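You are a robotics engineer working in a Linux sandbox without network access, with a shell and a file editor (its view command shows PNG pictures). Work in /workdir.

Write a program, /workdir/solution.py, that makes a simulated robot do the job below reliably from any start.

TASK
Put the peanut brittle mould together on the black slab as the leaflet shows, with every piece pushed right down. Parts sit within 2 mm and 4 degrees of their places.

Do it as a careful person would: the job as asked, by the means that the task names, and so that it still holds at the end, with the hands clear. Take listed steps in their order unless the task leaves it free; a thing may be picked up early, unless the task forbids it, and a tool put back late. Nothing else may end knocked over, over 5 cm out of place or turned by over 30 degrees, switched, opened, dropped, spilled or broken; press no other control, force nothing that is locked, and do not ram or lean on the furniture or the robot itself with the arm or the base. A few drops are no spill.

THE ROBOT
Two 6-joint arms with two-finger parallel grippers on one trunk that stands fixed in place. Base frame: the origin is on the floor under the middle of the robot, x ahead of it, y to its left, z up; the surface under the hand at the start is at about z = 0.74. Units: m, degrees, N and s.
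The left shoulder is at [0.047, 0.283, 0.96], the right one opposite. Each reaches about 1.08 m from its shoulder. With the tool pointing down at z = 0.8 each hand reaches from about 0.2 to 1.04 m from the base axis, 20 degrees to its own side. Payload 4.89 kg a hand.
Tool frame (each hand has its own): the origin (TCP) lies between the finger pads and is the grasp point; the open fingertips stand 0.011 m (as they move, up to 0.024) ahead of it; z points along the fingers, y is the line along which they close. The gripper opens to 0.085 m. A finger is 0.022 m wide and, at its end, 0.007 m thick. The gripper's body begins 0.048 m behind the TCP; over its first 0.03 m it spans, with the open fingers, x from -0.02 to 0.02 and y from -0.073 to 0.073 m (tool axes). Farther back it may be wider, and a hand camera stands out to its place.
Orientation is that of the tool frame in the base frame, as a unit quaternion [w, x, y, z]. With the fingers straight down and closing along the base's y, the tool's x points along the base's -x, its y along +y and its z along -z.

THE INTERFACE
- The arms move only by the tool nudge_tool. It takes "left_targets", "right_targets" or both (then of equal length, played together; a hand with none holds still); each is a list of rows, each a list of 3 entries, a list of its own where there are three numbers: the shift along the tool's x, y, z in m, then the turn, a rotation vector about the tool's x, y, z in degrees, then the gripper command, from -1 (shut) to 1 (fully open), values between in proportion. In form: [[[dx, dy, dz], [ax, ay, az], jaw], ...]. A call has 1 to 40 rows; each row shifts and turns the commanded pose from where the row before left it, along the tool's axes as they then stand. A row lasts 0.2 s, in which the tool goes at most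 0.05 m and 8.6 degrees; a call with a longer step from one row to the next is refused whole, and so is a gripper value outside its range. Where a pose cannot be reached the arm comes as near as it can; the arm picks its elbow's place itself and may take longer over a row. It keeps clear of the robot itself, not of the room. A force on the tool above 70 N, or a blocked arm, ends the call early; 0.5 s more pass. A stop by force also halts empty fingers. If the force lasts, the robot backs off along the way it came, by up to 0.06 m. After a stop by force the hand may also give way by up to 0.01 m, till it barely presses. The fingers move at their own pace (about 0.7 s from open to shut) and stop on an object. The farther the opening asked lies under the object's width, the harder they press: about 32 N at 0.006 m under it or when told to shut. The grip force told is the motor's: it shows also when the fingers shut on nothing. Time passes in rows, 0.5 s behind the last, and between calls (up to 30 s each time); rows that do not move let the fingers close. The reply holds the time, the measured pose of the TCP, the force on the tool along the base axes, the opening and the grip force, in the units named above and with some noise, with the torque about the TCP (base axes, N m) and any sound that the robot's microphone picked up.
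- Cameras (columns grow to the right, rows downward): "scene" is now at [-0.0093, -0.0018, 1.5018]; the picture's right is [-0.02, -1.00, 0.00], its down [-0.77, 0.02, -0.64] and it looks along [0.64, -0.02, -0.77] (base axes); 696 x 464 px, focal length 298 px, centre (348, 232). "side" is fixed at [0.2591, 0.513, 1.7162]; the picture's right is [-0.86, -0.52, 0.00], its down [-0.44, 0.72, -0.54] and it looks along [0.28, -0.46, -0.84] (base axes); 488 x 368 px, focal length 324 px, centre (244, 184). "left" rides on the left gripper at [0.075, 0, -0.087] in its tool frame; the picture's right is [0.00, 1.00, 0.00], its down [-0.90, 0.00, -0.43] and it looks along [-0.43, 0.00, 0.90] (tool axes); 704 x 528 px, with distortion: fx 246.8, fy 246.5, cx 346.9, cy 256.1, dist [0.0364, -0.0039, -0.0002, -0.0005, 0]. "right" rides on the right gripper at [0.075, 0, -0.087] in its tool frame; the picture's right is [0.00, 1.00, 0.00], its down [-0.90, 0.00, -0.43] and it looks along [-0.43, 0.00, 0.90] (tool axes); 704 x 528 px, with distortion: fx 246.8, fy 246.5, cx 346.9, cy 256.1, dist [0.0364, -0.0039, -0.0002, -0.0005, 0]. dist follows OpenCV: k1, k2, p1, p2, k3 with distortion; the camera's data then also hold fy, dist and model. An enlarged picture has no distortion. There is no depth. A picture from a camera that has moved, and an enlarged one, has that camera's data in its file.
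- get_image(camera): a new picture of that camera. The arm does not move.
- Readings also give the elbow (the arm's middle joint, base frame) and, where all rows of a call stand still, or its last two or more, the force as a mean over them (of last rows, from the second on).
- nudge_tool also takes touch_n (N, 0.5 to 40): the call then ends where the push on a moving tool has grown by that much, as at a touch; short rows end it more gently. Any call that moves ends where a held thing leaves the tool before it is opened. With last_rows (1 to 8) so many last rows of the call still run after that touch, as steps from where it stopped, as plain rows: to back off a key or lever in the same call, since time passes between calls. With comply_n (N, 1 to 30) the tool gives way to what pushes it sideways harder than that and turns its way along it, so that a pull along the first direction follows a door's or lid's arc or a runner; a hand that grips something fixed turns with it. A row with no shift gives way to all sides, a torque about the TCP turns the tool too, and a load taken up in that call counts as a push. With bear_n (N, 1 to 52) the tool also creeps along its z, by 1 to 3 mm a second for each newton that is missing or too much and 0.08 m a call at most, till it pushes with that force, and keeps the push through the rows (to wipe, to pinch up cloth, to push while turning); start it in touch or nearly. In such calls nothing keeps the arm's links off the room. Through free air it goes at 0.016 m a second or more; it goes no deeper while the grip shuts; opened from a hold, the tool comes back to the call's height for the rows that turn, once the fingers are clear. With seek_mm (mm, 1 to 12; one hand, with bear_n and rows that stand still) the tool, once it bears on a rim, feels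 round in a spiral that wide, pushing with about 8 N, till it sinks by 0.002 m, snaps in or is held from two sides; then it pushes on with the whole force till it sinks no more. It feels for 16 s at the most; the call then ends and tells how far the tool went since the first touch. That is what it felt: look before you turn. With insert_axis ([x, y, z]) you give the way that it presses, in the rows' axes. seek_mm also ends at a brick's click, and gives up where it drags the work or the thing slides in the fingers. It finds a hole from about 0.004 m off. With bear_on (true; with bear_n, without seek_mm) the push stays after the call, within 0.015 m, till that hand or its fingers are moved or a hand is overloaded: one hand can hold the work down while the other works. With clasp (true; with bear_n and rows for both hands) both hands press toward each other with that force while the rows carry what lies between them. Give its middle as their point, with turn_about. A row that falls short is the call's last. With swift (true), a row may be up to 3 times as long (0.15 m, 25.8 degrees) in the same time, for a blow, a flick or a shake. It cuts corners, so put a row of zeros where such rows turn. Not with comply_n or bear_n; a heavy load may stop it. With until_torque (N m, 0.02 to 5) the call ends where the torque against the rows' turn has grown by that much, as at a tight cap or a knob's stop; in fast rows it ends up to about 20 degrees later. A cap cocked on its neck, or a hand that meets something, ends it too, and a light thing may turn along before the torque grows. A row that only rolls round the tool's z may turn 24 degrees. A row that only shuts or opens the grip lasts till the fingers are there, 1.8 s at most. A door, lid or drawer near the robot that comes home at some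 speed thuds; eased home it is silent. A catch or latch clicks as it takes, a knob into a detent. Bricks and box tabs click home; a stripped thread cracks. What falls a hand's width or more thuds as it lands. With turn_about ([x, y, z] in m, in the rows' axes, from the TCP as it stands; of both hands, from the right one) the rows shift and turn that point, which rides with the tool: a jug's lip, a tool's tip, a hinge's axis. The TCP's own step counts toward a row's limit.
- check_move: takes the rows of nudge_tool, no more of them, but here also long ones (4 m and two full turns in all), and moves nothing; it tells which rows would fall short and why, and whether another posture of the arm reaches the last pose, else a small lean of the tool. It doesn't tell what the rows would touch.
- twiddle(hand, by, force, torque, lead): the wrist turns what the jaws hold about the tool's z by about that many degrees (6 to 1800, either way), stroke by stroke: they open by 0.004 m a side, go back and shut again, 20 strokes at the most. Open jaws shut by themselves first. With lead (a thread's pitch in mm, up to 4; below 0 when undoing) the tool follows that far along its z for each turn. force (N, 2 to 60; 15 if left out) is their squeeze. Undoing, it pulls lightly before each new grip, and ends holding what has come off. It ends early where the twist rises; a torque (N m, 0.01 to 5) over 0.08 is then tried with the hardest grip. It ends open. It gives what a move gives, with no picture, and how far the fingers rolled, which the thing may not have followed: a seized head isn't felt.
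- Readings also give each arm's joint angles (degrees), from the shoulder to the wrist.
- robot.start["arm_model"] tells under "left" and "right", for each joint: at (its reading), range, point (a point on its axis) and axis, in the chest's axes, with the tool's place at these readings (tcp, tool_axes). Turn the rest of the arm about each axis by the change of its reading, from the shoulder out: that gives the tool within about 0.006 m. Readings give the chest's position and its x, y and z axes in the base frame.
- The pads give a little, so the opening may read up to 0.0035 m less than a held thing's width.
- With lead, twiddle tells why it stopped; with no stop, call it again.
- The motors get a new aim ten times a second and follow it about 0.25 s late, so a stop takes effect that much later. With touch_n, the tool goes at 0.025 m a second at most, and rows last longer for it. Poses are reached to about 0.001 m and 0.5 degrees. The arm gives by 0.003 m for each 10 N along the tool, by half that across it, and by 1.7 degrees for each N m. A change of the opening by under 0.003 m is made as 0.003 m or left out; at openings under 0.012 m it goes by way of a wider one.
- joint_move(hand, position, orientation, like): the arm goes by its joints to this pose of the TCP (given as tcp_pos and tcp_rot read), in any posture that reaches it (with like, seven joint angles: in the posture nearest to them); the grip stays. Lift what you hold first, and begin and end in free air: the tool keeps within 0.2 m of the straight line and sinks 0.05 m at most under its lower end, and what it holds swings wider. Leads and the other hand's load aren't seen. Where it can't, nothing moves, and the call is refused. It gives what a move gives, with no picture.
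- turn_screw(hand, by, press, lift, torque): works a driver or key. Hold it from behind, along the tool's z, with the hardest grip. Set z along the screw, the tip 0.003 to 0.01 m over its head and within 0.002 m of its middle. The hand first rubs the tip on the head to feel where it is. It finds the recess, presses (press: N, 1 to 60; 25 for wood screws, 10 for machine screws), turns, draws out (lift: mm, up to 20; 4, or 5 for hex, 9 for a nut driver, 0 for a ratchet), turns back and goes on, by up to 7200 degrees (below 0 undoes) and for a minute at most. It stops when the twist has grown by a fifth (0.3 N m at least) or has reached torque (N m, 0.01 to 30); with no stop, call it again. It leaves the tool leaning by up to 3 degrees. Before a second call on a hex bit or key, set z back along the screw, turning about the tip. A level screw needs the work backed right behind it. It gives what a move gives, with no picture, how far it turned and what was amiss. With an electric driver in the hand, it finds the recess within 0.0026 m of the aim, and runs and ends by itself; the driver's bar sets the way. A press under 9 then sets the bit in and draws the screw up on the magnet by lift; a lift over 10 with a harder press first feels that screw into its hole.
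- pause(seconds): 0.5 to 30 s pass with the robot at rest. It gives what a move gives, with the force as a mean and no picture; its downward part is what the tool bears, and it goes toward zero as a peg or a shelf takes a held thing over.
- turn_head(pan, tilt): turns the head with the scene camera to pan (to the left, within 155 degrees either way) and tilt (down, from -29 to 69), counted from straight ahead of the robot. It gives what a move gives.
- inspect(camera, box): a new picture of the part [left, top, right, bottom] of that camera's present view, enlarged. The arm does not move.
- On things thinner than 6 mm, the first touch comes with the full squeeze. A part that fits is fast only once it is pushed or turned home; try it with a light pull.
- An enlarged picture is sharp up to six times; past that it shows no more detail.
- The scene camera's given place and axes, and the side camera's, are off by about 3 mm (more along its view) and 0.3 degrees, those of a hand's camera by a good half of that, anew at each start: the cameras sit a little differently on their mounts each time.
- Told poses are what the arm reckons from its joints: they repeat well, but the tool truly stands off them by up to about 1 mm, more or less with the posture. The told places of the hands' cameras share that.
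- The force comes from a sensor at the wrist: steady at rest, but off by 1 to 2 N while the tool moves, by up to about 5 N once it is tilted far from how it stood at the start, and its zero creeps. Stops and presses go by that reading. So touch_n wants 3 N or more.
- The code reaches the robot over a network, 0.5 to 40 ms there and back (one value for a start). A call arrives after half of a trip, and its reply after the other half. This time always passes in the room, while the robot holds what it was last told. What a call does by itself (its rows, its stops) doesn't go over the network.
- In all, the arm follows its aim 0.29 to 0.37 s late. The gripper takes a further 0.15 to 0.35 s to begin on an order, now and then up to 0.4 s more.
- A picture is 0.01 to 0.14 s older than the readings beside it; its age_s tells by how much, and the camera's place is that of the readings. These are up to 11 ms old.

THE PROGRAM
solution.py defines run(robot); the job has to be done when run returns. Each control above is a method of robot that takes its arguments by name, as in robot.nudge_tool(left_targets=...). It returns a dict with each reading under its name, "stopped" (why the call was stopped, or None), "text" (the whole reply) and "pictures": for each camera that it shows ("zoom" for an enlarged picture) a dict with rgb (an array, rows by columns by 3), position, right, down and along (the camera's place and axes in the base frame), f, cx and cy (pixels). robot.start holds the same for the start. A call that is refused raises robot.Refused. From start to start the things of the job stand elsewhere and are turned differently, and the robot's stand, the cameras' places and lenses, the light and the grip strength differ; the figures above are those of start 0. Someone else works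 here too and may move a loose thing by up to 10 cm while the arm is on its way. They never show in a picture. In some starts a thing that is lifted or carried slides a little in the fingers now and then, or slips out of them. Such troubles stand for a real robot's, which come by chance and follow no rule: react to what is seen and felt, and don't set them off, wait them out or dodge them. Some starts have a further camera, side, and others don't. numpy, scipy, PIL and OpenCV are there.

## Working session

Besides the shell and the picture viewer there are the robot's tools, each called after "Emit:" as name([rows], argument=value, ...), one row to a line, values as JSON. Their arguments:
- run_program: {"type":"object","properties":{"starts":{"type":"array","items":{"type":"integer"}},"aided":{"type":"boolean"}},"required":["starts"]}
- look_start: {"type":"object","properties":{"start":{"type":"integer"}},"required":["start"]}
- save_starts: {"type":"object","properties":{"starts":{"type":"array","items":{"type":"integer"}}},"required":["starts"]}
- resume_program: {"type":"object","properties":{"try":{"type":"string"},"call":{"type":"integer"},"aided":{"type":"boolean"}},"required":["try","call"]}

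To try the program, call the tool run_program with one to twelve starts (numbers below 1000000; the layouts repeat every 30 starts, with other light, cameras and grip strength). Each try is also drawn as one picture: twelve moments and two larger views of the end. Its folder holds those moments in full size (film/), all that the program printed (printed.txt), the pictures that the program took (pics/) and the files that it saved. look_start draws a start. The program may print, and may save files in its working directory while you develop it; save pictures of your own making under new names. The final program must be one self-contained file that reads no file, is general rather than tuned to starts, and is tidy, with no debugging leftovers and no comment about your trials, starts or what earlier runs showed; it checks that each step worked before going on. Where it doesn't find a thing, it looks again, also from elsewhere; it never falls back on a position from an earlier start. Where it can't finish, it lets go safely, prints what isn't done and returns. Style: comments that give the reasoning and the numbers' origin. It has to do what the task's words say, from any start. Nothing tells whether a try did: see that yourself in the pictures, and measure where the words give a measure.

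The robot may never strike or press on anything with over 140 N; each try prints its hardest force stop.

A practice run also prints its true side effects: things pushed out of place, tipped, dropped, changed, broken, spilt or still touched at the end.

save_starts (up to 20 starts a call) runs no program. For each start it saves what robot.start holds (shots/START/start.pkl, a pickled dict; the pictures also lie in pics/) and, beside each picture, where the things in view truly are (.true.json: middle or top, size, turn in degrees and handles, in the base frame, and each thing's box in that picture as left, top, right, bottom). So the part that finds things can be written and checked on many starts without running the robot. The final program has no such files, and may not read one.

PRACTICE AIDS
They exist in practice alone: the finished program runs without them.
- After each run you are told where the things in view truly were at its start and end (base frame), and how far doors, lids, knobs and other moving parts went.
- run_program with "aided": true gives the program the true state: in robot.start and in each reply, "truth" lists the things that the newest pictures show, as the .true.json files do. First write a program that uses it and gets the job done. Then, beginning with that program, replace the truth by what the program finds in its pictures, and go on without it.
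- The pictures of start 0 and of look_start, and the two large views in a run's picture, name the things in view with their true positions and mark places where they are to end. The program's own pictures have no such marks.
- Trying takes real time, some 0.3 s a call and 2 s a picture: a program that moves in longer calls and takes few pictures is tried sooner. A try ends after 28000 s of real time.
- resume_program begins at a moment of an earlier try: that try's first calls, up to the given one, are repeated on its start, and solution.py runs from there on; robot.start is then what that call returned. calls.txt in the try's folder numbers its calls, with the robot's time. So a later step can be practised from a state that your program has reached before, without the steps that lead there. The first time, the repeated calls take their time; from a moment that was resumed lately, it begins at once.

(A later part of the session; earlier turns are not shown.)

```bash
cd /workdir/dev; cat src/e_grasp.py src/f_job.py
```

```text
# --------------------------------------------------------------------------------------- grasps
# A hold is the tool's pose in a piece's frame, a grip the piece's pose in the tool's frame.

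DEEP = 19.5 * MM   # fingertips this far down the piece still stay 8 mm above the slab
APART = 45 * MM    # two grippers on one piece: their links are 39 mm wide
# How far from its middle a piece may be held on its way into the mould.  A short divider's
# fingers must pass between the long ones, which leave them 8 mm to either side.
OFF_MIDDLE = {RAIL: 62 * MM, WALL: 22 * MM, LONG: 47 * MM, SHORT: 5 * MM}


def width_between_pads(shape, grip):
    return 2 * shape.half[np.abs(grip[1, :3]).argmax()]


def hold_on(shape, face, along, camera_side, depth):
    """The hold that comes down on a face, with the fingertips `depth` beyond it."""
    x, z = camera_side * X, -face
    y = np.cross(z, x)
    back = np.abs(face) @ shape.half - depth + fingertip(2 * np.abs(y) @ shape.half)
    return pose(along * X + back * face, np.column_stack([x, y, z]))


def face_held(grip):
    """The face of the piece that looks toward the hand."""
    axis = 1 + np.abs(grip[2, 1:3]).argmax()
    return -np.sign(grip[2, axis]) * np.eye(3)[axis]


def is_top(shape, face):
    return face[2] > 0.5 or (shape is RAIL and face[2] < -0.5)  # a rail is the same either way up


def ready_for_seat(shape, grip):
    return is_top(shape, face_held(grip)) and abs(inverse(grip)[0, 3]) < OFF_MIDDLE[shape]


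def squared(grip):
    """The grip once the pads have shut: they centre the piece and turn its faces flat to theirs."""
    axis = np.abs(grip[1, :3]).argmax()
    pinch = grip[:3, 3] - grip[:3, 0] * grip[0, 3] / grip[0, 0]  # where its axis passes the pads
    R = swing(grip[:3, axis] * np.sign(grip[1, axis]), Y)
    return pose(pinch * (1, 0, 1), R) @ pose(-pinch) @ grip


def grasps(piece, hand):
    """(cost, hold, opening) for all the ways to take a piece from above, the cheapest first."""
    shape, R = piece.shape, piece.T[:3, :3]
    reach = int((shape.half[0] - 0.012) / MM)
    places = [s * MM for s in (0, 10, 20, 33, 46, 56, 72, 90, 110) if s <= reach]
    options = []
    for face, along, camera_side in itertools.product((Y, -Y, Z, -Z), {*places, *(-s for s in places)}, (1, -1)):
        if (R @ face)[2] < 0.6:
            continue
        yaw = abs(yaw_of(R @ hold_on(shape, face, 0, camera_side, 0)[:3, :3]))
        cost = 3 * (1 - (R @ face)[2]) + (yaw / 180) ** 3 + abs(along) / 0.06
        if is_top(shape, face):
            cost += 8 * (abs(along) > OFF_MIDDLE[shape] - MM)  # two handovers to mend that
        elif abs(face[1]):
            cost += 4 + max(APART - abs(along), 0) / 0.02 + 8 * (APART - abs(along) > OFF_MIDDLE[shape] - MM)
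            # With its top toward the other hand the wrist needn't go to its stop for the handover.
            cost += 0.9 * (shape is not RAIL and camera_side * face[1] * hand.outward < 0)
        else:
            cost += 8
        width = 2 * shape.half[2 if face[1] else 1]
        for depth in (DEEP, 15 * MM, 8 * MM, 5 * MM, 0.0):
            if (depth < 10 * MM and not face[1]) or (depth == 0 and shape.wooden):
                continue  # only flat steel is too thin for more: 0 stands for "down to the ground"
            hold = hold_on(shape, face, along, camera_side, depth)
            pivot = pose(along * X)
            for lean, slack in itertools.product((0, -5, 5, -10, 10, -15, 15), (16 * MM, 10 * MM, 6 * MM)):
                if depth or not lean:
                    options.append((cost + (DEEP - depth) / 0.02 + (lean / 9) ** 2 + 0.006 / slack,
                                    pivot @ pose(R=turn(X * lean)) @ inverse(pivot) @ hold, width + slack))
    return sorted(options, key=lambda option: option[0])


# ------------------------------------------------------------------------------------- the work

HIGH = TABLE_Z + 0.33     # a TCP at this height passes over the leaflet, which is 0.265 tall
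CARRY_Z = TABLE_Z + 0.065  # a carried piece's lowest point: 19 mm over the mould, and a short fall
# How far things may be off in a fit: mm along, then degrees about, their own axes.
ON_TABLE = (10, 10, 0.01, 0.001, 0.001, 3)
SURVEYED = (3, 2, 2, 3, 1, 1.5)
IN_MOULD = (0.7, 0.7, 0.1, 0.3, 0.05, 0.3)
UNMOVED = (0.1, 0.1, 0.05, 0.1, 0.02, 0.05)
IN_HAND = (3, 0.7, 1.5, 0.05, 0.5, 0.3)
ARM_ERROR = (1, 1, 1, 0.12, 0.12, 0.12)


class Seat:
    """A piece's place on the slab, and the kind of piece whose notches take its two ends."""

    def __init__(self, shape, x, y, yaw, bearer):
        self.shape, self.bearer = shape, bearer
        self.T = pose((x, y, SLAB.half[2] + HEIGHT / 2), turn(Z * yaw))
        self.entry = HEIGHT if bearer else PIN_HEIGHT  # it first meets something this far up


# The leaflet's order.  A rail's grooves are on its +y side, so these yaws turn them inward.
SEATS = ([Seat(RAIL, 0, PIN_Y, 180, None), Seat(RAIL, 0, -PIN_Y, 0, None)]
         + [Seat(WALL, x, 0, 90, RAIL) for x in (-WALL_X, WALL_X)]
         + [Seat(LONG, 0, y, 0, WALL) for y in (LONG_Y, -LONG_Y)]
         + [Seat(SHORT, x, 0, 90, RAIL) for x in SHORT_XS])


def twins(shape):
    """The turns after which a piece looks the same."""
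    return np.eye(4), pose(R=turn((Y if shape is RAIL else Z) * 180))


def patch(centre, half):
    """The corners of a level rectangle, to frame a picture."""
    return centre + CORNERS[::2] * (*half, 0)


class Workplace:
    """What is known to be on the table, how to move among it and how to look at it."""

    def __init__(self, robot):
        self.robot, self.readings = robot, dict(robot.start)
        self.left, self.right = self.hands = [Hand(robot, side, self.readings) for side in ("left", "right")]
        self.room, self.leaflet = [TABLE], []
        self.slab, self.boards, self.loose, self.seated = None, {}, [], {}
        self.surveys = 0

    def other(self, hand):
        return self.right if hand is self.left else self.left

    def hand_for(self, point):
        return self.left if point[1] > self.slab.centre[1] else self.right

    def bodies(self, but=None):
        return [body for body in (self.slab, *self.boards.values(), *self.loose, *self.seated.values())
                if body is not but]

    def obstacles(self, but=None):
        return self.room + self.leaflet + [part for body in self.bodies(but) for part in body.boxes()]

    def missing(self, shape):
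        at_hand = [*self.loose, *self.seated.values(), *(hand.held for hand in self.hands if hand.held)]
        return sum(seat.shape is shape for seat in SEATS) - sum(body.shape is shape for body in at_hand)

    def route(self, hand, goal):
        """The first of some ever higher and wider ways to the goal that touches nothing."""
        start, moving, other = hand.pose, hand.boxes(), self.other(hand)
        fixed = self.obstacles() + placed(other.pose, other.boxes())
        room = min(0.01, *(clearance(placed(T, moving), fixed) - MM for T in (start, goal)))
        ways = [[goal]]
        for z in (TABLE_Z + 0.12, TABLE_Z + 0.2, HIGH):
            up, over = (shifted(T, Z * max(z - T[2, 3], 0)) for T in (start, goal))
            ways += [[up, goal], [over, goal], [up, over, goal],
                     [up, shifted(up, -0.07 * X), shifted(over, -0.07 * X), over, goal]]
        for goals in ways:
            way = hand.plan(goals, 0.03 if hand.held else 0.045)
            if way and all(clearance(placed(T, moving), fixed, 0.011) > room for T in way[0]):
                return way[0]
        return None

    def travel(self, hand, *goals, rest=0):
        """Go to the first of these poses that can be reached; the arm needs two rows to come to rest."""
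        for goal in goals:
            way = hand.plan([goal]) and self.route(hand, goal)
            if way:
                stopped = hand.play(way, rest)
                if stopped or gap_between(hand.pose, goal)[0] > 0.01:
                    raise Trouble(f"the {hand.side} arm did not get there: {stopped}")
                return
        raise Trouble(f"no way for the {hand.side} arm to {goals[0][:3, 3].round(2)}")

    def park(self, hand):
        y = self.slab.centre[1] + (0.36 if hand is self.left else -0.5)
        if np.linalg.norm(hand.pose[:3, 3] - (0.42, y, HIGH)) > 0.05:
            self.travel(hand, *(pose((0.42, y - hand.outward * less, HIGH), DOWN) for less in (0, 0.04)))

    def view(self, hand, eye, target, half):
        """Look at a patch of the table from `eye`, or from nearer the arm's home if need be."""
        home = unit(np.array([0.5, 0.2 * hand.outward, HIGH + 0.1]) - eye)
        self.travel(hand, *(hand.aimed(eye + home * by, target) for by in np.arange(0, 0.25, 0.03)), rest=2)
        return hand.look(patch(target, half), self.leaflet)

    def find_slab(self):
        """Roughly, with the head's camera; with the head turned if the first picture won't do."""
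        picture = self.readings["pictures"]["scene"]
        grippers = [(T, half + 0.008) for hand in self.hands for T, half in placed(hand.pose, gripper_boxes(hand.gap))]
        for pan in (0, 20, -20, None):
            self.slab = find_plate(View(picture, hidden_by=grippers), SLAB, blackness, (0.65, 0), (0.35, 0.5))
            if self.slab:
                return
            if pan is None:
                raise Trouble("the slab is nowhere to be seen")
            self.robot.turn_head(pan=pan, tilt=50)
            picture = self.robot.get_image(camera="scene")["pictures"]["scene"]

    def refind_slab(self, hand):
        """From a wide view above it; what is on the slab has gone along with it."""
        self.travel(hand, pose((*self.slab.centre[:2] + (-0.03, 0.06 * hand.outward), HIGH), DOWN), rest=2)
        view = hand.look(hidden_by=self.leaflet)
        slab = find_plate(view, SLAB, blackness, self.slab.centre[:2], (0.3, 0.3)) or Body(SLAB, self.slab.T)
        fit([(slab, ON_TABLE)], [view], reach=15 * MM)
        for body in self.seated.values():
            body.T = slab.T @ inverse(self.slab.T) @ body.T
        self.slab = slab
        return view

    def find_room(self):
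        """The leaflet behind the slab and the wall left of the table; unseen, they count as close."""
        hand = self.left
        view = self.refind_slab(hand)
        x, y, _ = self.slab.centre
        front = free_table(view, self.slab.centre + 0.125 * X, 0, 0.2, 0.1) or x + 0.15
        self.leaflet = [box((front + 0.1, y, TABLE_Z + 0.135), (0.105, 0.27, 0.135))]
        self.travel(hand, pose((x - 0.08, y + 0.28, HIGH), DOWN), rest=2)
        edge = free_table(hand.look(), self.slab.centre + (-0.1, 0.47, 0), 1, 0.4, 0.15) or y + 0.55
        self.room.append(box((0.6, edge + 0.11, 1), (2, 0.1, 1)))
        hand.y_limit = edge - 0.045  # the wrist's housings are that thick
        log('room', round(front - x, 3), round(edge - y, 3))

    def calibrate(self):
        """Measure the slab and each camera's mounting: turning the hand tells the two apart."""
        views = {}
        for hand in self.hands:
            self.park(self.other(hand))
            views[hand] = []
            for yaw in (-90, 0, 90):
                R = pointing(yaw * hand.outward)
                self.travel(hand, pose(self.slab.centre + (-0.02, 0, 0.25) + (0.03 if yaw else 0) * R[:, 0], R), rest=2)
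                views[hand].append(hand.look(patch(self.slab.centre, (0.13, 0.17))))
            grey = np.median(views[hand][1].overhead(TABLE_Z + 0.018, self.slab.centre[:2], (0.06, 0.06), 2 * MM)[0], (0, 1))
            hand.cast = grey / grey.mean()
        corrections = fit([(self.slab, (3, 3, 0.3, 0.001, 0.001, 1))], sum(views.values(), []), reach=7 * MM,
                          cameras=[(group, (2, 2, 2.5, 0.2, 0.2, 0.2)) for group in views.values()])
        for hand, correction in zip(views, corrections):
            hand.correction = hand.correction @ correction
        log('slab', show(self.slab), np.round(support(self.slab, sum(views.values(), [])), 2), [h.cast.round(2) for h in self.hands])
        keep('calibrate', sum(views.values(), []), self)

    def survey(self, place, half=(0.19, 0.21)):
        """Bring up to date what lies in a patch of the table."""
        centre, hand = np.array([*place[:2], TABLE_Z + 0.02]), self.hand_for(place)
        self.park(self.other(hand))
        hand.opening = FULL_GAP
        # From a triangle, as any straight edge lies well across two of its sides; a new one each time.
        self.surveys += 1
        views = [self.view(hand, centre + 1.8 * half[1] * (turn(Z * angle) @ (0.26, 0, 1) - 0.1 * X), centre, half)
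                 for angle in 47 * self.surveys + np.array([0, 120, 240])]
        keep('survey', views, self)

        def in_patch(body):
            return np.all(np.abs(body.centre - centre)[:2] < np.array(half) - 0.04)

        for shape in (RAIL_BOARD, DIVIDER_BOARD):
            board = self.boards.get(shape)
            if board is None or (in_patch(board) and min(support(board, views, self.bodies())) < 0.4):
                board = find_plate(views[0], shape, yellowness, centre[:2], (0.3, 0.3))
                if board:
                    fit([(board, ON_TABLE)], views, reach=12 * MM)
                    log('board', show(board), np.round(support(board, views), 2))
                    if min(support(board, views)) > 0.42:
                        self.boards[shape] = board
        for piece in [piece for piece in self.loose if in_patch(piece)]:
            fit([(piece, SURVEYED)], views, self.bodies())
            piece.merit = merit(piece, views, self.bodies())
            if piece.merit < LIKELY:
                log('   gone', show(piece), round(piece.merit, 1))
                self.loose.remove(piece)
        shapes = [shape for shape in OFF_MIDDLE if self.missing(shape) > 0]
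        for piece in find_pieces(views, shapes, self.bodies()):
            log('   found', show(piece), round(piece.merit, 1))
            self.loose.append(piece)
        for piece in sorted(self.loose, key=lambda piece: piece.merit):
            if self.missing(piece.shape) < 0:
                self.loose.remove(piece)

    def search(self, shape):
        """Survey one patch after the other, those where this kind of piece is kept first."""
        side = 1 if shape in (RAIL, LONG) else -1
        for dx, dy in ((0.02, 0.36 * side), (0, 0), (0.02, -0.36 * side), (-0.18, 0.18 * side),
                       (-0.18, -0.18 * side), (0, -0.6)):
            self.survey(self.slab.centre + (dx, dy, 0))
            if any(piece.shape is shape for piece in self.loose):
                return
        raise Trouble(f"no {shape.name} is to be seen")
```

```bash
cd /workdir/dev; cat src/g_job.py; cat hook.py dbg.py t7.py
```

```text
class Job(Workplace):
    """The steps that put a piece into the mould."""

    # -------------------------------------------------------------------------------- picking up

    def best_grasp(self, piece, hand, dearest):
        """The cheapest grasp with room for the fingers that the arm can reach, if under `dearest`."""
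        fixed = [part for part in self.obstacles(but=piece) if clearance([part], piece.boxes(), 0.2) < 0.2]
        above = hand.plan([pose((0.5, piece.centre[1] * 0.7, HIGH), DOWN)])
        out_of_reach = set()
        for cost, hold, opening in grasps(piece, hand):
            if cost >= dearest:
                return None
            T, width = piece.T @ hold, width_between_pads(piece.shape, inverse(hold))
            key = (*hold[:3, :2].round(2).flat, hold[0, 3].round(3))
            if key in out_of_reach or any(clearance(placed(T, gripper_boxes(gap) + [CAMERA_BOX]), fixed, 0.002) < MM
                                          for gap in (opening, width)):
                continue
            if above and hand.plan([T @ pose(-0.12 * Z), T, shifted(T, 0.07 * Z)], 0.08, (above[0][-1], above[1])):
                return cost, hold, opening
            out_of_reach.add(key)
        return None

    def choose(self, shape):
        """The piece that is easiest to take and has the shortest way, with its hand and grasp."""
        best, dearest = None, 40
        pieces = [piece for piece in self.loose if piece.shape is shape]
        for piece in sorted(pieces, key=lambda piece: np.linalg.norm(piece.centre - self.slab.centre)):
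            raised = placed(pose(6 * MM * Z), piece.boxes())
            covered = clearance(raised, [part for other in self.loose if other is not piece for part in other.boxes()] + [TABLE]) < -MM
            near = self.hand_for(piece.centre)
            for hand in (near, self.other(near)):
                extra = 20 * covered + 10 * np.linalg.norm(piece.centre - self.slab.centre) + 2 * (hand is not near)
                grasp = self.best_grasp(piece, hand, dearest - extra)
                if grasp:
                    dearest, best = grasp[0] + extra, (hand, piece, *grasp[1:])
        if best is None:
            raise Trouble(f"no {shape.name} can be got hold of", pieces[0].centre)
        log('choose', best[0].side, show(best[1]), 'cost', round(dearest, 1), 'hold', (best[2][:3, 3] / MM).round(), best[2][:3, 2].round(2), round(best[3], 3))
        return best

    def measure(self, hand, piece, sigma, reach):
        """Fit a piece in a new picture; tells whether it is where it was thought to be."""
        other = self.other(hand)
        view = hand.look(envelope(piece, 0.012).corners, self.leaflet + placed(other.pose, gripper_boxes(other.gap)))
        keep('measure', [view], self)
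        before = piece.T
        fit([(piece, sigma)], [view], self.bodies(), reach)
        along, across = support(piece, [view], self.bodies())
        colour = material(piece, [view], self.bodies())
        log('   measure', show(piece), 'moved', (apply(inverse(before), piece.centre) / MM).round(1), np.round([along, across, colour], 2))
        return along > 0.4 and colour > 0.5

    def take(self, hand, piece, hold, opening):
        """Close in on a piece, looking twice on the way since it may get moved, and shut on it."""
        hand.opening = FULL_GAP
        self.travel(hand, piece.T @ hold @ pose(-0.12 * Z), rest=2)
        there = self.measure(hand, piece, SURVEYED, 5 * MM)
        if there:
            hand.opening = opening
            hand.move(piece.T @ hold @ pose(-0.035 * Z), rest=3)
            there = self.measure(hand, piece, (1, 1, 0.5, 0.5, 0.3, 0.5), 3 * MM)
        if not there:
            raise Trouble(f"the {piece.shape.name} is not where it was", piece.centre)
        width = width_between_pads(piece.shape, inverse(hold))
        depth = np.abs(hold[:3, 2]) @ piece.shape.half + hold[:3, 3] @ hold[:3, 2] + fingertip(width)
        # The fingers grow longer as they shut; for flat steel they go down till they meet the ground.
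        growth = fingertip(width) - fingertip(opening)
        goal = piece.T @ hold @ pose(Z * (growth + 7 * MM) * (depth < MM))
        hand.move(piece.T @ hold @ pose(-(depth + 4 * MM) * Z), touch_n=5)
        if hand.feel(goal[:3, 3] - hand.pose[:3, 3], 4):
            short = (inverse(hand.pose) @ piece.T @ hold)[2, 3]
            log('   touched, short by', round(short / MM, 1))
            if short > 4 * MM:
                raise Trouble("the fingers met something on their way down", piece.centre)
            hand.shift(-hand.pose[:3, 2] * growth)
        hand.set_opening(0)
        log('   shut', hand.gap, hand.force, (inverse(hand.pose) @ piece.T)[:3, 3].round(4))
        if not 0.5 * width < hand.gap < width + 2.5 * MM:
            hand.set_opening(opening)
            raise Trouble(f"the fingers did not get the {piece.shape.name}", piece.centre)
        hand.held, hand.grip = piece, squared(inverse(hand.pose) @ piece.T)

    def pick(self, shape):
        if not any(piece.shape is shape for piece in self.loose):
            self.search(shape)
        hand, piece, hold, opening = self.choose(shape)
        self.park(self.other(hand))
        self.take(hand, piece, hold, opening)
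        self.loose.remove(piece)
        self.lift(hand)
        return hand

    def lift(self, hand):
        rise = max(CARRY_Z - hand.held.corners[:, 2].min(), 0.02)
        if hand.shift(rise * Z, step=0.012):
            raise Trouble(f"the {hand.held.shape.name} does not come free")

    # ------------------------------------------------------------------------------ handing over

    def hand_over(self, giver):
        """Pass the piece on, a quarter turn nearer to being held by its top and its middle."""
        taker, piece = self.other(giver), giver.held
        shape, face, given = piece.shape, face_held(giver.grip), inverse(giver.grip)[0, 3]
        away = -np.copysign(1, given)
        if face[1]:
            faces, along = (Z, -Z) if shape is RAIL else (Z,), away * max(APART - abs(given), 0)
        else:
            faces, along = (Y, -Y), away * (APART + MM)
        self.park(taker)
        options = []
        for new, camera_side, spin in itertools.product(faces, (1, -1), (0, -15, 15, -30, 30)):
            # The piece points away from the robot and each hand leans 45 degrees to its own side.
            up, side = unit(face + new), unit(face - new) * giver.outward
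            T = pose((self.slab.centre[0] - 0.13, self.slab.centre[1], TABLE_Z + 0.1),
                     turn(Z * spin) @ np.array([np.cross(side, up), side, up]))
            hold = hold_on(shape, new, along, camera_side, DEEP if new[2] else 0.012)
            offer, accept = T @ inverse(giver.grip), T @ hold
            options.append((abs(spin) + (abs(yaw_of(offer[:3, :3])) + abs(yaw_of(accept[:3, :3]))) / 6, offer, accept, hold))
        for _, offer, accept, hold in sorted(options, key=lambda option: option[0]):
            if giver.plan([offer]) and taker.plan([accept @ pose(-0.12 * Z), accept]):
                break
        else:
            raise Trouble("the hands cannot meet")
        log('hand over', giver.side, face, round(given, 3), 'yaws', round(yaw_of(offer[:3, :3])), round(yaw_of(accept[:3, :3])))
        self.travel(giver, offer)
        width = width_between_pads(shape, giver.grip)
        self.take(taker, piece, hold, width_between_pads(shape, inverse(hold)) + 0.018)
        giver.held = None
        giver.set_opening(width + 0.016)
        giver.move(giver.pose @ pose(-0.08 * Z))
        self.park(giver)
        return taker

    # -------------------------------------------------------------------------------- putting in

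    def target(self, seat):
        """Where a piece has to go: the pieces that take its ends have play of their own."""
        ideal = self.slab.T @ seat.T
        ends = apply(ideal, np.outer((-1, 1), seat.shape.half[0] * X))
        bearers = [(self.slab.T @ other.T, body) for other, body in self.seated.items() if other.shape is seat.bearer]
        for end in ends if bearers else ():
            place, body = min(bearers, key=lambda bearer: np.linalg.norm(bearer[0][:3, 3] - end))
            end[:] = apply(body.T @ inverse(place), end)
        return pose((*ends.mean(0)[:2], ideal[2, 3]), turn(Z * heading(ends[1] - ends[0])))

    def line_up(self, hand, seat):
        """The tool's pose with the piece right down in its seat, from one picture of both.

        The camera is in the piece's middle plane, so what counts most is seen best: how far the
        piece is to the side of its grooves.  Errors of arm and camera are the same for both.
        """
        piece = hand.held
        view = hand.look(apply(hand.pose, patch(np.array([0.06, 0, 0.04]), (0.06, 0.085))), self.leaflet)
        keep('line_up', [view], self)
        told = view.T
        mould = list(self.seated.values()) if seat.bearer else [self.slab]
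        others = self.bodies() + [envelope(piece, 2 * MM)]
        fit([(body, UNMOVED) for body in mould], [view], others, 3 * MM, [([view], ARM_ERROR)])
        met = np.concatenate([edge_responses(body, [view], others)[0] for body in mould]).mean()
        to_told = told @ inverse(view.T)
        piece.T = inverse(to_told) @ hand.pose @ hand.grip
        before = piece.T
        slide(piece, [view], 9 * MM)
        fit([(piece, IN_HAND)], [view], reach=2 * MM)
        along, across = support(piece, [view])
        log('   line up: arm', ((apply(to_told, piece.centre) - piece.centre) / MM).round(2), turn_of(to_told[:3, :3]).round(2), 'met', round(met, 2))
        log('      in hand', (apply(inverse(before), piece.centre) / MM).round(2), turn_of((inverse(before) @ piece.T)[:3, :3]).round(2), np.round([along, across], 2))
        if met < 0.3 or along < 0.3:
            raise Trouble("the piece or its seat does not show as it should")
        hand.grip = inverse(hand.pose) @ to_told @ piece.T
        return to_told @ self.target(seat) @ inverse(hand.grip)

    def insert(self, hand, seat):
        """Bring the held piece into its seat and let go of it there."""
        piece, target = hand.held, self.target(seat)
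        upright = [hand.grip @ twin for twin in twins(piece.shape) if (hand.grip @ twin)[2, 2] < 0]
        hand.grip = min(upright, key=lambda grip: abs(yaw_of((target @ inverse(grip))[:3, :3])))
        down = target @ inverse(hand.grip)
        self.travel(hand, shifted(down, Z * (CARRY_Z + HEIGHT / 2 - target[2, 3])))
        hover = seat.entry + 7 * MM  # a piece may have slid down 4 mm in the fingers
        if hand.move(shifted(down, hover * Z), step=4 * MM, rest=2, touch_n=4):
            hand.shift(5 * MM * Z, rest=2)
        down = self.line_up(hand, seat)
        hand.settle(shifted(down, Z * (hand.pose[2, 3] - down[2, 3])))

        def height():
            return hand.pose[2, 3] - down[2, 3]

        hand.feel(-Z * (height() + 8 * MM), 6)
        log('   first', round(height() / MM, 1), hand.force, ((inverse(down) @ hand.pose)[:2, 3] / MM).round(2), turn_of((inverse(down) @ hand.pose)[:3, :3]).round(2))
        if height() > 7 * MM:
            hand.play([], rest=3, bear_n=14, seek_mm=2.5)
            log('   seek', round(height() / MM, 1), hand.force, ((inverse(down) @ hand.pose)[:2, 3] / MM).round(2), self.readings['text'][:200].replace('\n', ' '))
        if height() > 10 * MM:
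            raise Trouble(f"the {piece.shape.name} does not go in")
        piece.T, hand.held = target, None
        self.seated[seat] = piece
        hand.set_opening(2 * piece.shape.half[1] + 0.013)
        hand.shift(Z * (target[2, 3] + HEIGHT / 2 + 0.033 - hand.pose[2, 3]))

    def push_down(self, hand, seat):
        """Press on the piece with the shut fingers; how far they get shows whether it is right down."""
        top = self.seated[seat].centre[2] + HEIGHT / 2
        hand.set_opening(0)
        hand.feel(Z * (top + fingertip(0) - 0.008 - hand.pose[2, 3]), 15)
        proud = hand.pose[2, 3] - fingertip(0) - top
        log('   pushed: proud', round(proud / MM, 2), hand.force)
        hand.shift(0.03 * Z)
        return proud < 1.6 * MM

    def check_mould(self, hand):
        """Measure all pieces in the mould anew; returns the seats whose pieces are not in place."""
        hand.opening = FULL_GAP
        view = self.view(hand, self.slab.centre + (-0.02, 0, 0.27), self.slab.centre + 0.02 * Z, (0.11, 0.16))
        keep('mould', [view], self)
        fit([(self.slab, UNMOVED)] + [(body, IN_MOULD) for body in self.seated.values()], [view], self.bodies(),
            3 * MM, [([view], ARM_ERROR)])
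        wrong = []
        for seat, body in self.seated.items():
            distance, angle = gap_between(self.slab.T @ seat.T, body.T)
            along, _ = support(body, [view], self.bodies())
            if distance > 2.5 * MM or angle > 4 or along < 0.3:
                wrong.append(seat)
        log('mould', np.round(support(self.slab, [view], self.bodies()), 2), *['%s(%.1f %.1f %.2f|%.2f)' % (b.shape.name[0], *((inverse(self.slab.T @ s.T) @ b.T)[:2, 3] / MM), heading((inverse(self.slab.T @ s.T) @ b.T)[:3, 0]), support(b, [view], self.bodies())[0]) for s, b in self.seated.items()], 'wrong', len(wrong))
        return wrong

    # --------------------------------------------------------------------------------- the whole

    def install(self, seat):
        hand = next((hand for hand in self.hands if hand.held), None) or self.pick(seat.shape)
        while not ready_for_seat(seat.shape, hand.grip):
            hand = self.hand_over(hand)
        self.insert(hand, seat)
        self.push_down(hand, seat)
        self.check_mould(hand)

    def recover(self, trouble):
        for hand in self.hands:
            if hand.held:
                self.lift(hand)
            elif hand.pose[2, 3] < TABLE_Z + 0.15:
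                hand.move(hand.pose @ pose(-0.06 * Z))
        if trouble.where is not None and not any(hand.held for hand in self.hands):
            self.survey(trouble.where)

    def assemble(self):
        self.find_slab()
        self.park(self.right)
        self.find_room()
        self.calibrate()
        for side in (-1, 1):
            self.survey(self.slab.centre + (0.02, 0.36 * side, 0), (0.2, 0.23))
        for seat in SEATS:
            for _ in range(5):
                try:
                    self.install(seat)
                    break
                except Trouble as trouble:
                    log('TROUBLE', trouble)
                    self.recover(trouble)
            else:
                return
        for hand in self.hands:
            self.park(hand)


def run(robot):
    Job(robot).assemble()


# ---- development hook: records every reply, logs to a file
import pickle as _pk, time as _tm, builtins as _bi, traceback as _tb
_run=run
def log(*a):
    with open('log.txt','a') as f: _bi.print('[%d]'%NCALL,*a,file=f)
def show(b):
    R=b.T[:3,:3]
    return '%-13s %s yaw %7.2f pitch %5.2f roll %6.2f'%(b.shape.name,(b.centre*1000).round(1),heading(R[:,0]),np.degrees(np.arcsin(R[2,0])),np.degrees(np.arctan2(R[2,1],R[2,2])))
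_K=[]
def state(job):
    d=lambda b:(b.shape.name,b.T.copy())
    return dict(slab=d(job.slab),boards=[d(b) for b in job.boards.values()],leaflet=job.leaflet,loose=[d(b) for b in job.loose],seated={SEATS.index(k):d(b) for k,b in job.seated.items()},room=job.room,
        hands={h.side:dict(correction=h.correction,y_limit=h.y_limit,opening=h.opening,held=h.held and d(h.held),grip=h.grip,pose=h.pose) for h in job.hands})
def keep(tag,views,job):
    _K.append(dict(tag=tag,call=NCALL,views=[(v._n,v.T.copy(),v._hid,v._cast) for v in views],state=state(job)))
_vi=View.__init__
def _vinit(s,picture,correction=np.eye(4),hidden_by=(),cast=1.0):
    _vi(s,picture,correction,hidden_by,cast); s._n=NCALL; s._hid=list(hidden_by); s._cast=cast
View.__init__=_vinit
class _Rec:
    def __init__(s,r): s._r=r; s.start=r.start; s.Refused=r.Refused; s.calls=[('start',{},s._strip(r.start))]; s.t=0
    def _strip(s,d):
        d=dict(d); d['pictures']={k:{a:b for a,b in v.items() if a!='rgb'} for k,v in d.get('pictures',{}).items()}; return d
    def __getattr__(s,n):
        def f(**k):
            r=getattr(s._r,n)(**k); s.calls.append((n,k,s._strip(r))); s.t=r.get('time_s',s.t)
            global NCALL; NCALL=len(s.calls)-1
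            if r.get('stopped') and 'as much as was asked' not in r['stopped']: log('      STOP t',s.t,r['stopped'][:110])
            return r
        return f
NCALL=0
def run(robot):
    rec=_Rec(robot); t=_tm.time(); c=_tm.process_time()
    try: _run(rec)
    except Exception: log(_tb.format_exc()); raise
    finally:
        _pk.dump(rec.calls,open('calls.pkl','wb')); _pk.dump(_K,open('keep.pkl','wb')); log('real',round(_tm.time()-t),'cpu',round(_tm.process_time()-c),'sim',rec.t)
import pickle,glob,json,time,sys
from PIL import Image
sys.path.insert(0,'/workdir/dev')
from util import load
def lib(*names):
    src=''.join(open(f).read() for f in sorted(glob.glob('/workdir/dev/src/*.py')) if not names or f.split('/')[-1][0] in names)
    open('/workdir/dev/_lib.py','w').write(src); import _lib; return _lib
def overlay(L,view,bodies,scale=1,others=None,mask=True):
    np,cv2=L.np,L.cv2
    im=view.rgb.clip(0,255).astype(np.uint8)
    im=cv2.resize(im,None,fx=scale,fy=scale,interpolation=cv2.INTER_CUBIC)
    if mask:
        cs,_=cv2.findContours(cv2.resize(view.free,None,fx=scale,fy=scale,interpolation=0),cv2.RETR_LIST,cv2.CHAIN_APPROX_SIMPLE); cv2.drawContours(im,cs,-1,(0,128,255),1)
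    for b in bodies:
        p,d=L.visible_edges(b,view,bodies if others is None else others)
        uv,n,sc=view.locate(L.apply(b.T,p),d@b.T[:3,:3].T); r=view.response(uv,n,np.hypot(.35e-3*sc,.7))
        for q,k in zip((uv+.5)*scale-.5,r):
            x,y=int(round(q[0])),int(round(q[1])); im[max(y-(scale>1),0):y+1,max(x-(scale>1),0):x+1]=(0,255,0) if k>.35 else (255,0,255)
    return im
def save(ims,cols,path='/workdir/pics/m0.png'):
    import numpy as np
    h=max(i.shape[0] for i in ims); w=max(i.shape[1] for i in ims); W=np.zeros((h*((len(ims)+cols-1)//cols),w*cols,3),np.uint8)
    for k,i in enumerate(ims): W[k//cols*h:k//cols*h+i.shape[0],k%cols*w:k%cols*w+i.shape[1]]=i
    Image.fromarray(W).save(path)
def calls(run):
    """recorded calls with their pictures; each reply gets 'rd' = readings so far"""
    import numpy as np
    c=pickle.load(open(run+'/calls.pkl','rb')); fs=sorted(glob.glob(run+'/pics/*.png')); rest=[f for f in fs if not f.split('/')[-1].startswith('000')]; rd={}
    for i,(n,k,r) in enumerate(c):
        rd={**rd,**r}; r['rd']=rd
        for cam,p in r['pictures'].items(): p['file']=f'{run}/pics/000_{cam}.png' if i==0 else rest.pop(0)
    return c
def pic(p):
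    import numpy as np
    return {**p,'rgb':np.array(Image.open(p['file']).convert('RGB'))}
def show(L,b):
    R=b.T[:3,:3]; np=L.np
    return '%-13s %s yaw %7.2f pitch %5.2f roll %6.2f'%(b.shape.name,(b.centre*1000).round(1),L.heading(R[:,0]),np.degrees(np.arcsin(R[2,0])),np.degrees(np.arctan2(R[2,1],R[2,2])))
def kept(L,run):
    """[(tag, views, state)] as the program had them"""
    c=calls(run); out=[]
    for k in pickle.load(open(run+'/keep.pkl','rb')):
        def make(more=(),k=k):
            vs=[]
            for n,T,hid,*cast in k["views"]:
                p=pic(next(iter(c[n][2]['pictures'].values())))
                vs.append(L.View(p,L.inverse(L.camera_pose(p))@T,hid+list(more),*cast))
            return vs
        out.append((k['tag'],make,k['state'],k['call']))
    return out
def body(L,d): return L.Body({s.name:s for s in (L.RAIL,L.WALL,L.LONG,L.SHORT,L.SLAB,L.RAIL_BOARD,L.DIVIDER_BOARD)}[d[0]],d[1].copy())
def truth(s):
    out={}
    for f in sorted(glob.glob(f'/workdir/shots/{s%30}/pics/*.true.json')):
        for t in json.load(open(f))['things']: out[(t['name'],tuple(t['centre']))]=t
    return list(out.values())
from dbg import *; L=lib(); from _lib import *
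def pads(par):
    s=Shape('pads',(11,50,20)); s.boxes=[box((0,0,-1),(MM,MM,MM))]
    yi,ys,yo,zt,zb=par
    for sg in(-1,1):
        for a,b in (((-11,yi,-24),(-11,yi,5)),((-5,yi,zt),(5,yi,zt)),((-10,yi,zb),(10,yi,zb)),((11,ys,-24),(11,ys,4)),((11,yo,-24),(11,yo,-3))):
            s.add_edge(*(np.array(p)*(1,sg,1)*MM for p in(a,b)),-sg*Y,-sg*Y)
    return s
V=[]
for s in range(20):
    st=pickle.load(open(f'/workdir/shots/{s}/start.pkl','rb'))
    for side in ('left','right'):
        h=Hand(None,side,dict(st)); p=dict(st['pictures'][side]); K=np.array([[p['f'],0,p['cx']-.5],[0,p['fy'],p['cy']-.5],[0,0,1]])
        K2=np.array([[p['f']*1.5,0,300],[0,p['f']*1.5,10],[0,0,1]])
        p['rgb']=cv2.remap(p['rgb'],*cv2.initUndistortRectifyMap(K,np.array(p['dist']),None,K2,(600,280),cv2.CV_32FC1),cv2.INTER_CUBIC); p.update(f=K2[0,0],cx=300.5,cy=10.5)
        v=View(p); v.T0=pose((.075,0,-.087),np.array([[0,-.9019,-.432],[1,0,0],[0,-.432,.9019]])); V.append(v)
par=np.array([43.7,44.8,51,11.2,-26.3])
for it in range(4):
    sh=pads(par); C=[]; res=[]
    for v in V:
        v.T=v.T0; b=Body(sh,np.eye(4))
        c=fit([(b,(1e-3,)*6)],[v],reach=6*MM,cameras=[([v],(3,3,3,.05,.05,.3))])[0]; C.append(np.r_[(v.T[:3,3]-v.T0[:3,3])/MM,turn_of(c[:3,:3])[2],np.mean(edge_responses(b,[v])[0])])
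        P,D=sh.edges[:,0],sh.edges[:,1]; uv,n,sc=v.locate(P,D); off,su=v.edge_near(uv,n); res.append(np.where((su>.3)&(abs(off)<2.5),off,np.nan))
    C=np.array(C); print(par.round(2),'mean',C.mean(0).round(2),'sd',C.std(0).round(2))
    # refit the five numbers, the cameras' mean error taken out
    med=np.nanmedian(res,0); v=V[0]; v.T=shifted(v.T0,C[:,:3].mean(0)*MM); uv,n,_=v.locate(sh.edges[:,0],sh.edges[:,1]); obs=uv+med[:,None]*n; v.T=v.T0
    from scipy.optimize import least_squares
    def f(p):
        e=pads(p).edges; return np.nan_to_num(((v.project(e[:,0])[0]-obs)*n).sum(1))
    r=least_squares(f,par,diff_step=1e-3); par=r.x; print('   rms px',np.sqrt(np.mean(r.fun**2)).round(2))
ims=[]
for k in (0,9,24,31):
    v=V[k]; v.T=v.T0; b=Body(pads(par),np.eye(4)); fit([(b,(1e-3,)*6)],[v],reach=6*MM,cameras=[([v],(3,3,3,.05,.05,.3))]); v.rgb=255*(v.rgb/255)**.6; ims.append(overlay(L,v,[b],2)[60:420,200:1000])
save(ims,2); print(np.sort(C[:,4]).round(2))
```

```bash
cd /workdir; ls . dev runs; cat runs/009_start12/log.txt; cat dev/build.py
```

```text
.:
dev
pics
runs
shots
solution.py
start0

dev:
_lib.py
build.py
dbg.py
hook.py
lib0.py
mont.py
src
t1.py
t2.py
t3.py
t4.py
t5.py
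t6.py
t7.py
util.py
x_base.py
x_cam.py
x_survey.py

runs:
002_start0
003_start0
004_start0
004_start1
004_start2
004_start3
004_start4
004_start5
005_start0
005_start4
006_start0
007_start0
008_start1
008_start11
008_start12
008_start4
009_start12
[5] room 0.187 0.598
[18] slab slab          [638.7 132.2 749. ] yaw  -85.68 pitch  0.00 roll   0.00 [0.69 0.67] [array([1.04, 1.  , 0.96], dtype=float32), array([1.02, 0.99, 0.99], dtype=float32)]
[24] board rail board    [ 612.9 -203.2  745. ] yaw -179.11 pitch  0.00 roll  -0.00 [0.19 0.19]
[24] board divider board [ 625.2 -193.9  745. ] yaw  -90.35 pitch -0.00 roll  -0.00 [0.71 0.62]
[24]    found end wall      [ 529.  -264.5  755.2] yaw  -90.40 pitch -0.08 roll  -0.01 9.3
[24]    found end wall      [ 619.7 -381.1  760.9] yaw  -77.66 pitch -5.08 roll   1.62 9.1
[24]    found short divider [ 625.7 -151.7  765.2] yaw   -0.27 pitch -0.17 roll   1.16 6.2
[24]    found short divider [ 625.2 -230.2  765.2] yaw  179.69 pitch  0.32 roll   1.42 6.0
[24]    found short divider [ 625.6 -192.   764.9] yaw   -0.29 pitch  0.04 roll  -4.71 5.8
[24]    found short divider [ 625.8 -111.9  764.5] yaw   -0.24 pitch -0.22 roll   3.93 5.5
[24]    found short divider [626.1 -73.8 765.1] yaw   -0.44 pitch  0.40 roll   1.18 5.3
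[31] board rail board    [647.5 420.2 745. ] yaw  -95.09 pitch -0.00 roll   0.00 [0.57 0.72]
[31]    found rail          [651.5 585.3 758.8] yaw   44.60 pitch -1.99 roll 179.30 9.3
[31]    found rail          [648.9 437.9 763.4] yaw   -5.09 pitch  0.34 roll  -0.32 8.0
[31]    found long divider  [640.8 346.2 763.3] yaw   -5.09 pitch  0.19 roll  -0.25 6.6
[31]    found long divider  [644.8 389.5 762.7] yaw  175.00 pitch -0.35 roll   2.15 5.6
[31] choose left rail          [648.9 437.9 763.4] yaw   -5.09 pitch  0.34 roll  -0.32 cost 3.4 hold [ 0.  0. 19.] [ 0.  0. -1.] 0.036
[33]    measure rail          [648.4 436.5 764.8] yaw   -5.05 pitch  0.11 roll  -0.76 moved [-0.4 -1.5  1.4] [0.58 0.41 0.95]
[35]    measure rail          [648.  436.3 764.9] yaw   -5.02 pitch  0.14 roll  -0.75 moved [-0.3 -0.2  0.1] [0.63 0.42 0.95]
[38]    shut 0.02 [ 0.2 -0.1  0.7] [-0.0001 -0.0004  0.0184]
[42]    line up: arm [2.43 0.18 0.39] [ 0.01 -0.09 -0.  ] met 0.84
[42]       in hand [-1.27 -2.56  0.03] [ 0.   -0.04  0.02] [0.76 0.6 ]
[43]    settle [-0.02  0.11 -0.1 ] [0.08 0.31 0.16]
[44]    settle [0.36 0.34 0.4 ] [ 0.1  -0.18 -0.33]
[45]    settle [-0.08 -0.39 -0.  ] [ 0.02 -0.26  0.16]
[46]    settle [-0.08 -0.4  -0.5 ] [-0.15  0.06  0.16]
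[47]    settle [-0.15  0.5   0.3 ] [-0.15  0.06  0.16]
[48]    first 15.8 [ 1.1 -3.8 -1.4] [ 1.88 -0.3 ] [ 0.15 -0.06  0.  ]
[49]       STOP t 106.4 stopped in row 3 (left hand): it sank and bears again, or is held from two sides; the commanded pose is now th
[49]    seek 0.6 [-0.6 -0.4  1.5] [ 2.48 -0.83] time_s: 106.4 left_tcp_pos: [0.7123, 0.1365, 0.7913] left_tcp_rot: [-0.003, 0.734, -0.679, -0.001] left_wrist_force: [-0.6, -0.4, 1.5] left_mean force: [0.18, -1.97, 5.11] left_torque: [0.24, 0.0, 0.0
[53]    pushed: proud 0.21 [0. 0. 1.]
[56] mould [0.86 0.82] r(-0.5 -0.7 -0.13|0.63) wrong 0
[56] choose left rail          [651.5 585.3 758.8] yaw   44.60 pitch -1.99 roll 179.30 cost 4.9 hold [  0.   0. -19.] [0. 0. 1.] 0.036
[58]    measure rail          [650.9 582.5 761.4] yaw   44.72 pitch -2.45 roll -179.82 moved [-2.4  1.6 -2.5] [0.68 0.45 0.95]
[60]    measure rail          [651.2 581.8 761.7] yaw   44.72 pitch -2.47 roll -179.76 moved [-0.2  0.7 -0.3] [0.72 0.39 0.95]
[63]    shut 0.02 [ 0.1 -0.1  0.8] [0.0009 0.0005 0.0195]
[67]    line up: arm [ 3.17  0.25 -0.54] [ 0.01 -0.11  0.01] met 0.93
[67]       in hand [ 0.83  2.53 -0.41] [-0.    0.12  0.07] [0.74 0.53]
[68]    settle [-0.04 -0.15 -0.3 ] [ 0.2   0.04 -0.07]
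[69]    first 18.9 [ 1.2 -2.7  0. ] [ 1.3 -0.2] [-0.13  0.21 -0.01]
[70]       STOP t 146.2 stopped in row 3 (left hand): it sank and bears again, or is held from two sides; the commanded pose is now th
[70]    seek 1.0 [-0.4 -0.4  1.9] [ 2.76 -0.05] time_s: 146.2 left_tcp_pos: [0.5667, 0.1257, 0.7923] left_tcp_rot: [-0.007, 0.734, -0.679, -0.005] left_wrist_force: [-0.4, -0.4, 1.9] left_mean force: [-0.54, -1.8, 5.97] left_torque: [-0.06, 0.0, 0.
[74]    pushed: proud 0.04 [ 0.2 -0.1  1.1]
[77] mould [0.86 0.8 ] r(-0.5 -0.6 -0.12|0.65) r(-0.3 -0.5 -0.10|0.74) wrong 0
[77] choose right end wall      [ 529.  -264.5  755.2] yaw  -90.40 pitch -0.08 roll  -0.01 cost 4.8 hold [ 0.  0. 23.] [ 0.  0. -1.] 0.026
[80]    measure end wall      [ 530.4 -265.5  754.3] yaw  -90.29 pitch -1.02 roll   4.89 moved [ 1.   1.3 -1. ] [0.71 0.6  0.95]
[82]    measure end wall      [ 530.6 -265.2  754.4] yaw  -90.32 pitch -0.82 roll   4.82 moved [-0.3  0.2  0.1] [0.8  0.58 0.95]
[85]    shut 0.0099 [0.4 0.9 0.4] [ 0.     -0.0008  0.0244]
[89]    line up: arm [0.03 0.59 1.39] [ 0.01 -0.   -0.01] met 0.85
[89]       in hand [-1.39  0.41  2.43] [-0.    0.3  -0.13] [0.77 0.42]
[90]    settle [-0.5   0.31 -0.3 ] [ 0.09  0.02 -0.03]
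[91]    settle [ 0.53 -0.02 -0.2 ] [ 0.09  0.14 -0.03]
[92]    settle [-0.28  0.22  0.7 ] [ 0.09  0.14 -0.03]
[93]    settle [-0.27 -0.07  0.1 ] [ 0.11 -0.32 -0.03]
[94]    first 28.8 [-0.9  0.5  0.7] [-0.22  0.36] [-0.11  0.43  0.03]
[95]       STOP t 198.4 stopped in row 3 (right hand): it sank and bears again, or is held from two sides; the commanded pose is now t
[95]    seek 15.1 [-0.3  1.   1.6] [ 3.53 -0.48] time_s: 198.4 left_tcp_pos: [0.42, 0.4908, 1.0711] left_tcp_rot: [-0.001, 0.001, 1.0, 0.001] left_wrist_force: [0.1, 0.1, -0.1] left_mean force: [0.15, -0.13, 0.19] left_torque: [-0.01, 0.01, 0.02] le
[95] TROUBLE the end wall does not go in
[100]    line up: arm [1.81 3.46 0.85] [ 0.12 -0.06 -0.04] met 0.2
[100]       in hand [ 0.6  -0.95 -3.35] [ 0.   -0.1   0.19] [0.75 0.44]
[100] TROUBLE the piece or its seat does not show as it should
[105]    line up: arm [ 4.61 -1.63  0.32] [-0.06 -0.16 -0.03] met 0.17
[105]       in hand [ 1.69 -0.7  -2.94] [ 0.   -0.39  0.04] [0.52 0.42]
[105] TROUBLE the piece or its seat does not show as it should
[109]    line up: arm [1.79 2.24 1.88] [ 0.03 -0.06  0.03] met 0.38
[109]       in hand [ 1.75 -0.19 -1.65] [-0.   -0.2   0.01] [0.63 0.44]
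[110]    settle [-1.31 -0.5  -0.4 ] [ 0.2  -0.07 -0.16]
[111]    settle [-1.21 -0.5  -0.4 ] [ 0.2  -0.18 -0.04]
[112]    settle [-0.92 -0.38 -0.51] [ 0.21 -0.41 -0.04]
[113]    settle [-0.9  -0.58 -0.4 ] [-0.02 -0.42  0.07]
[114]    settle [-0.41 -0.44  0.1 ] [-0.16  0.15 -0.16]
[115]    first 21.5 [-3.5  2.2 -0.4] [-0.94  0.16] [-0.07 -0.16  0.5 ]
[116]    seek 17.7 [3.1 0.7 7.4] [0.91 2.5 ] time_s: 236.9 left_tcp_pos: [0.4199, 0.4907, 1.0711] left_tcp_rot: [-0.001, 0.001, 1.0, 0.002] left_wrist_force: [0.1, 0.1, 0.0] left_mean force: [0.08, 0.27, -0.08] left_torque: [-0.01, 0.01, 0.01] l
[116] TROUBLE the end wall does not go in
[120]    line up: arm [-0.77 -1.27  0.28] [-0.04  0.02 -0.01] met 0.32
[120]       in hand [-1.03  0.02 -2.65] [-0.   -0.78 -0.18] [0.78 0.65]
[121]    settle [-0.04 -1.77  0.48] [ 0.64  0.13 -0.53]
[122]    settle [-0.05 -1.47  0.09] [ 0.29  0.12 -0.3 ]
[123]    settle [-0.2  -0.98  0.9 ] [ 0.07 -0.23 -0.19]
[124]    settle [-0.32 -0.38 -0.11] [ 0.07 -0.23 -0.3 ]
[125]    settle [-0.46  0.11 -0.5 ] [ 0.05  0.34 -0.3 ]
[126]    first 19.0 [ 0.2  5.5 -1.4] [-0.34  1.51] [-0.28 -0.58  0.77]
[127]       STOP t 262.2 stopped in row 3 (right hand): it sank and bears again, or is held from two sides; the commanded pose is now t
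[127]    seek 15.8 [-0.4 -0.8  0.5] [-1.32  6.05] time_s: 262.2 left_tcp_pos: [0.4199, 0.4909, 1.0711] left_tcp_rot: [-0.001, 0.001, 1.0, 0.001] left_wrist_force: [-0.1, -0.1, -0.7] left_mean force: [0.2, -0.05, -0.32] left_torque: [0.02, -0.01, 0.01
[127] TROUBLE the end wall does not go in
[128] real 381 cpu 19 sim 264.1
"""build.py [extra.py]: development build; build.py final: strips the log/keep lines and the hook"""
import glob,sys,re
src=''.join(open(f).read() for f in sorted(glob.glob('/workdir/dev/src/*.py')))
if sys.argv[1:]==['final']:
    src=''.join(l for l in src.splitlines(True) if not re.match(r'\s*(log|keep)\(',l))
else:
    src+=''.join(open('/workdir/dev/'+f).read() for f in sys.argv[1:])+open('/workdir/dev/hook.py').read()
compile(src,'solution.py','exec'); open('/workdir/solution.py','w').write(src); print(len(src.splitlines()),'lines')
```

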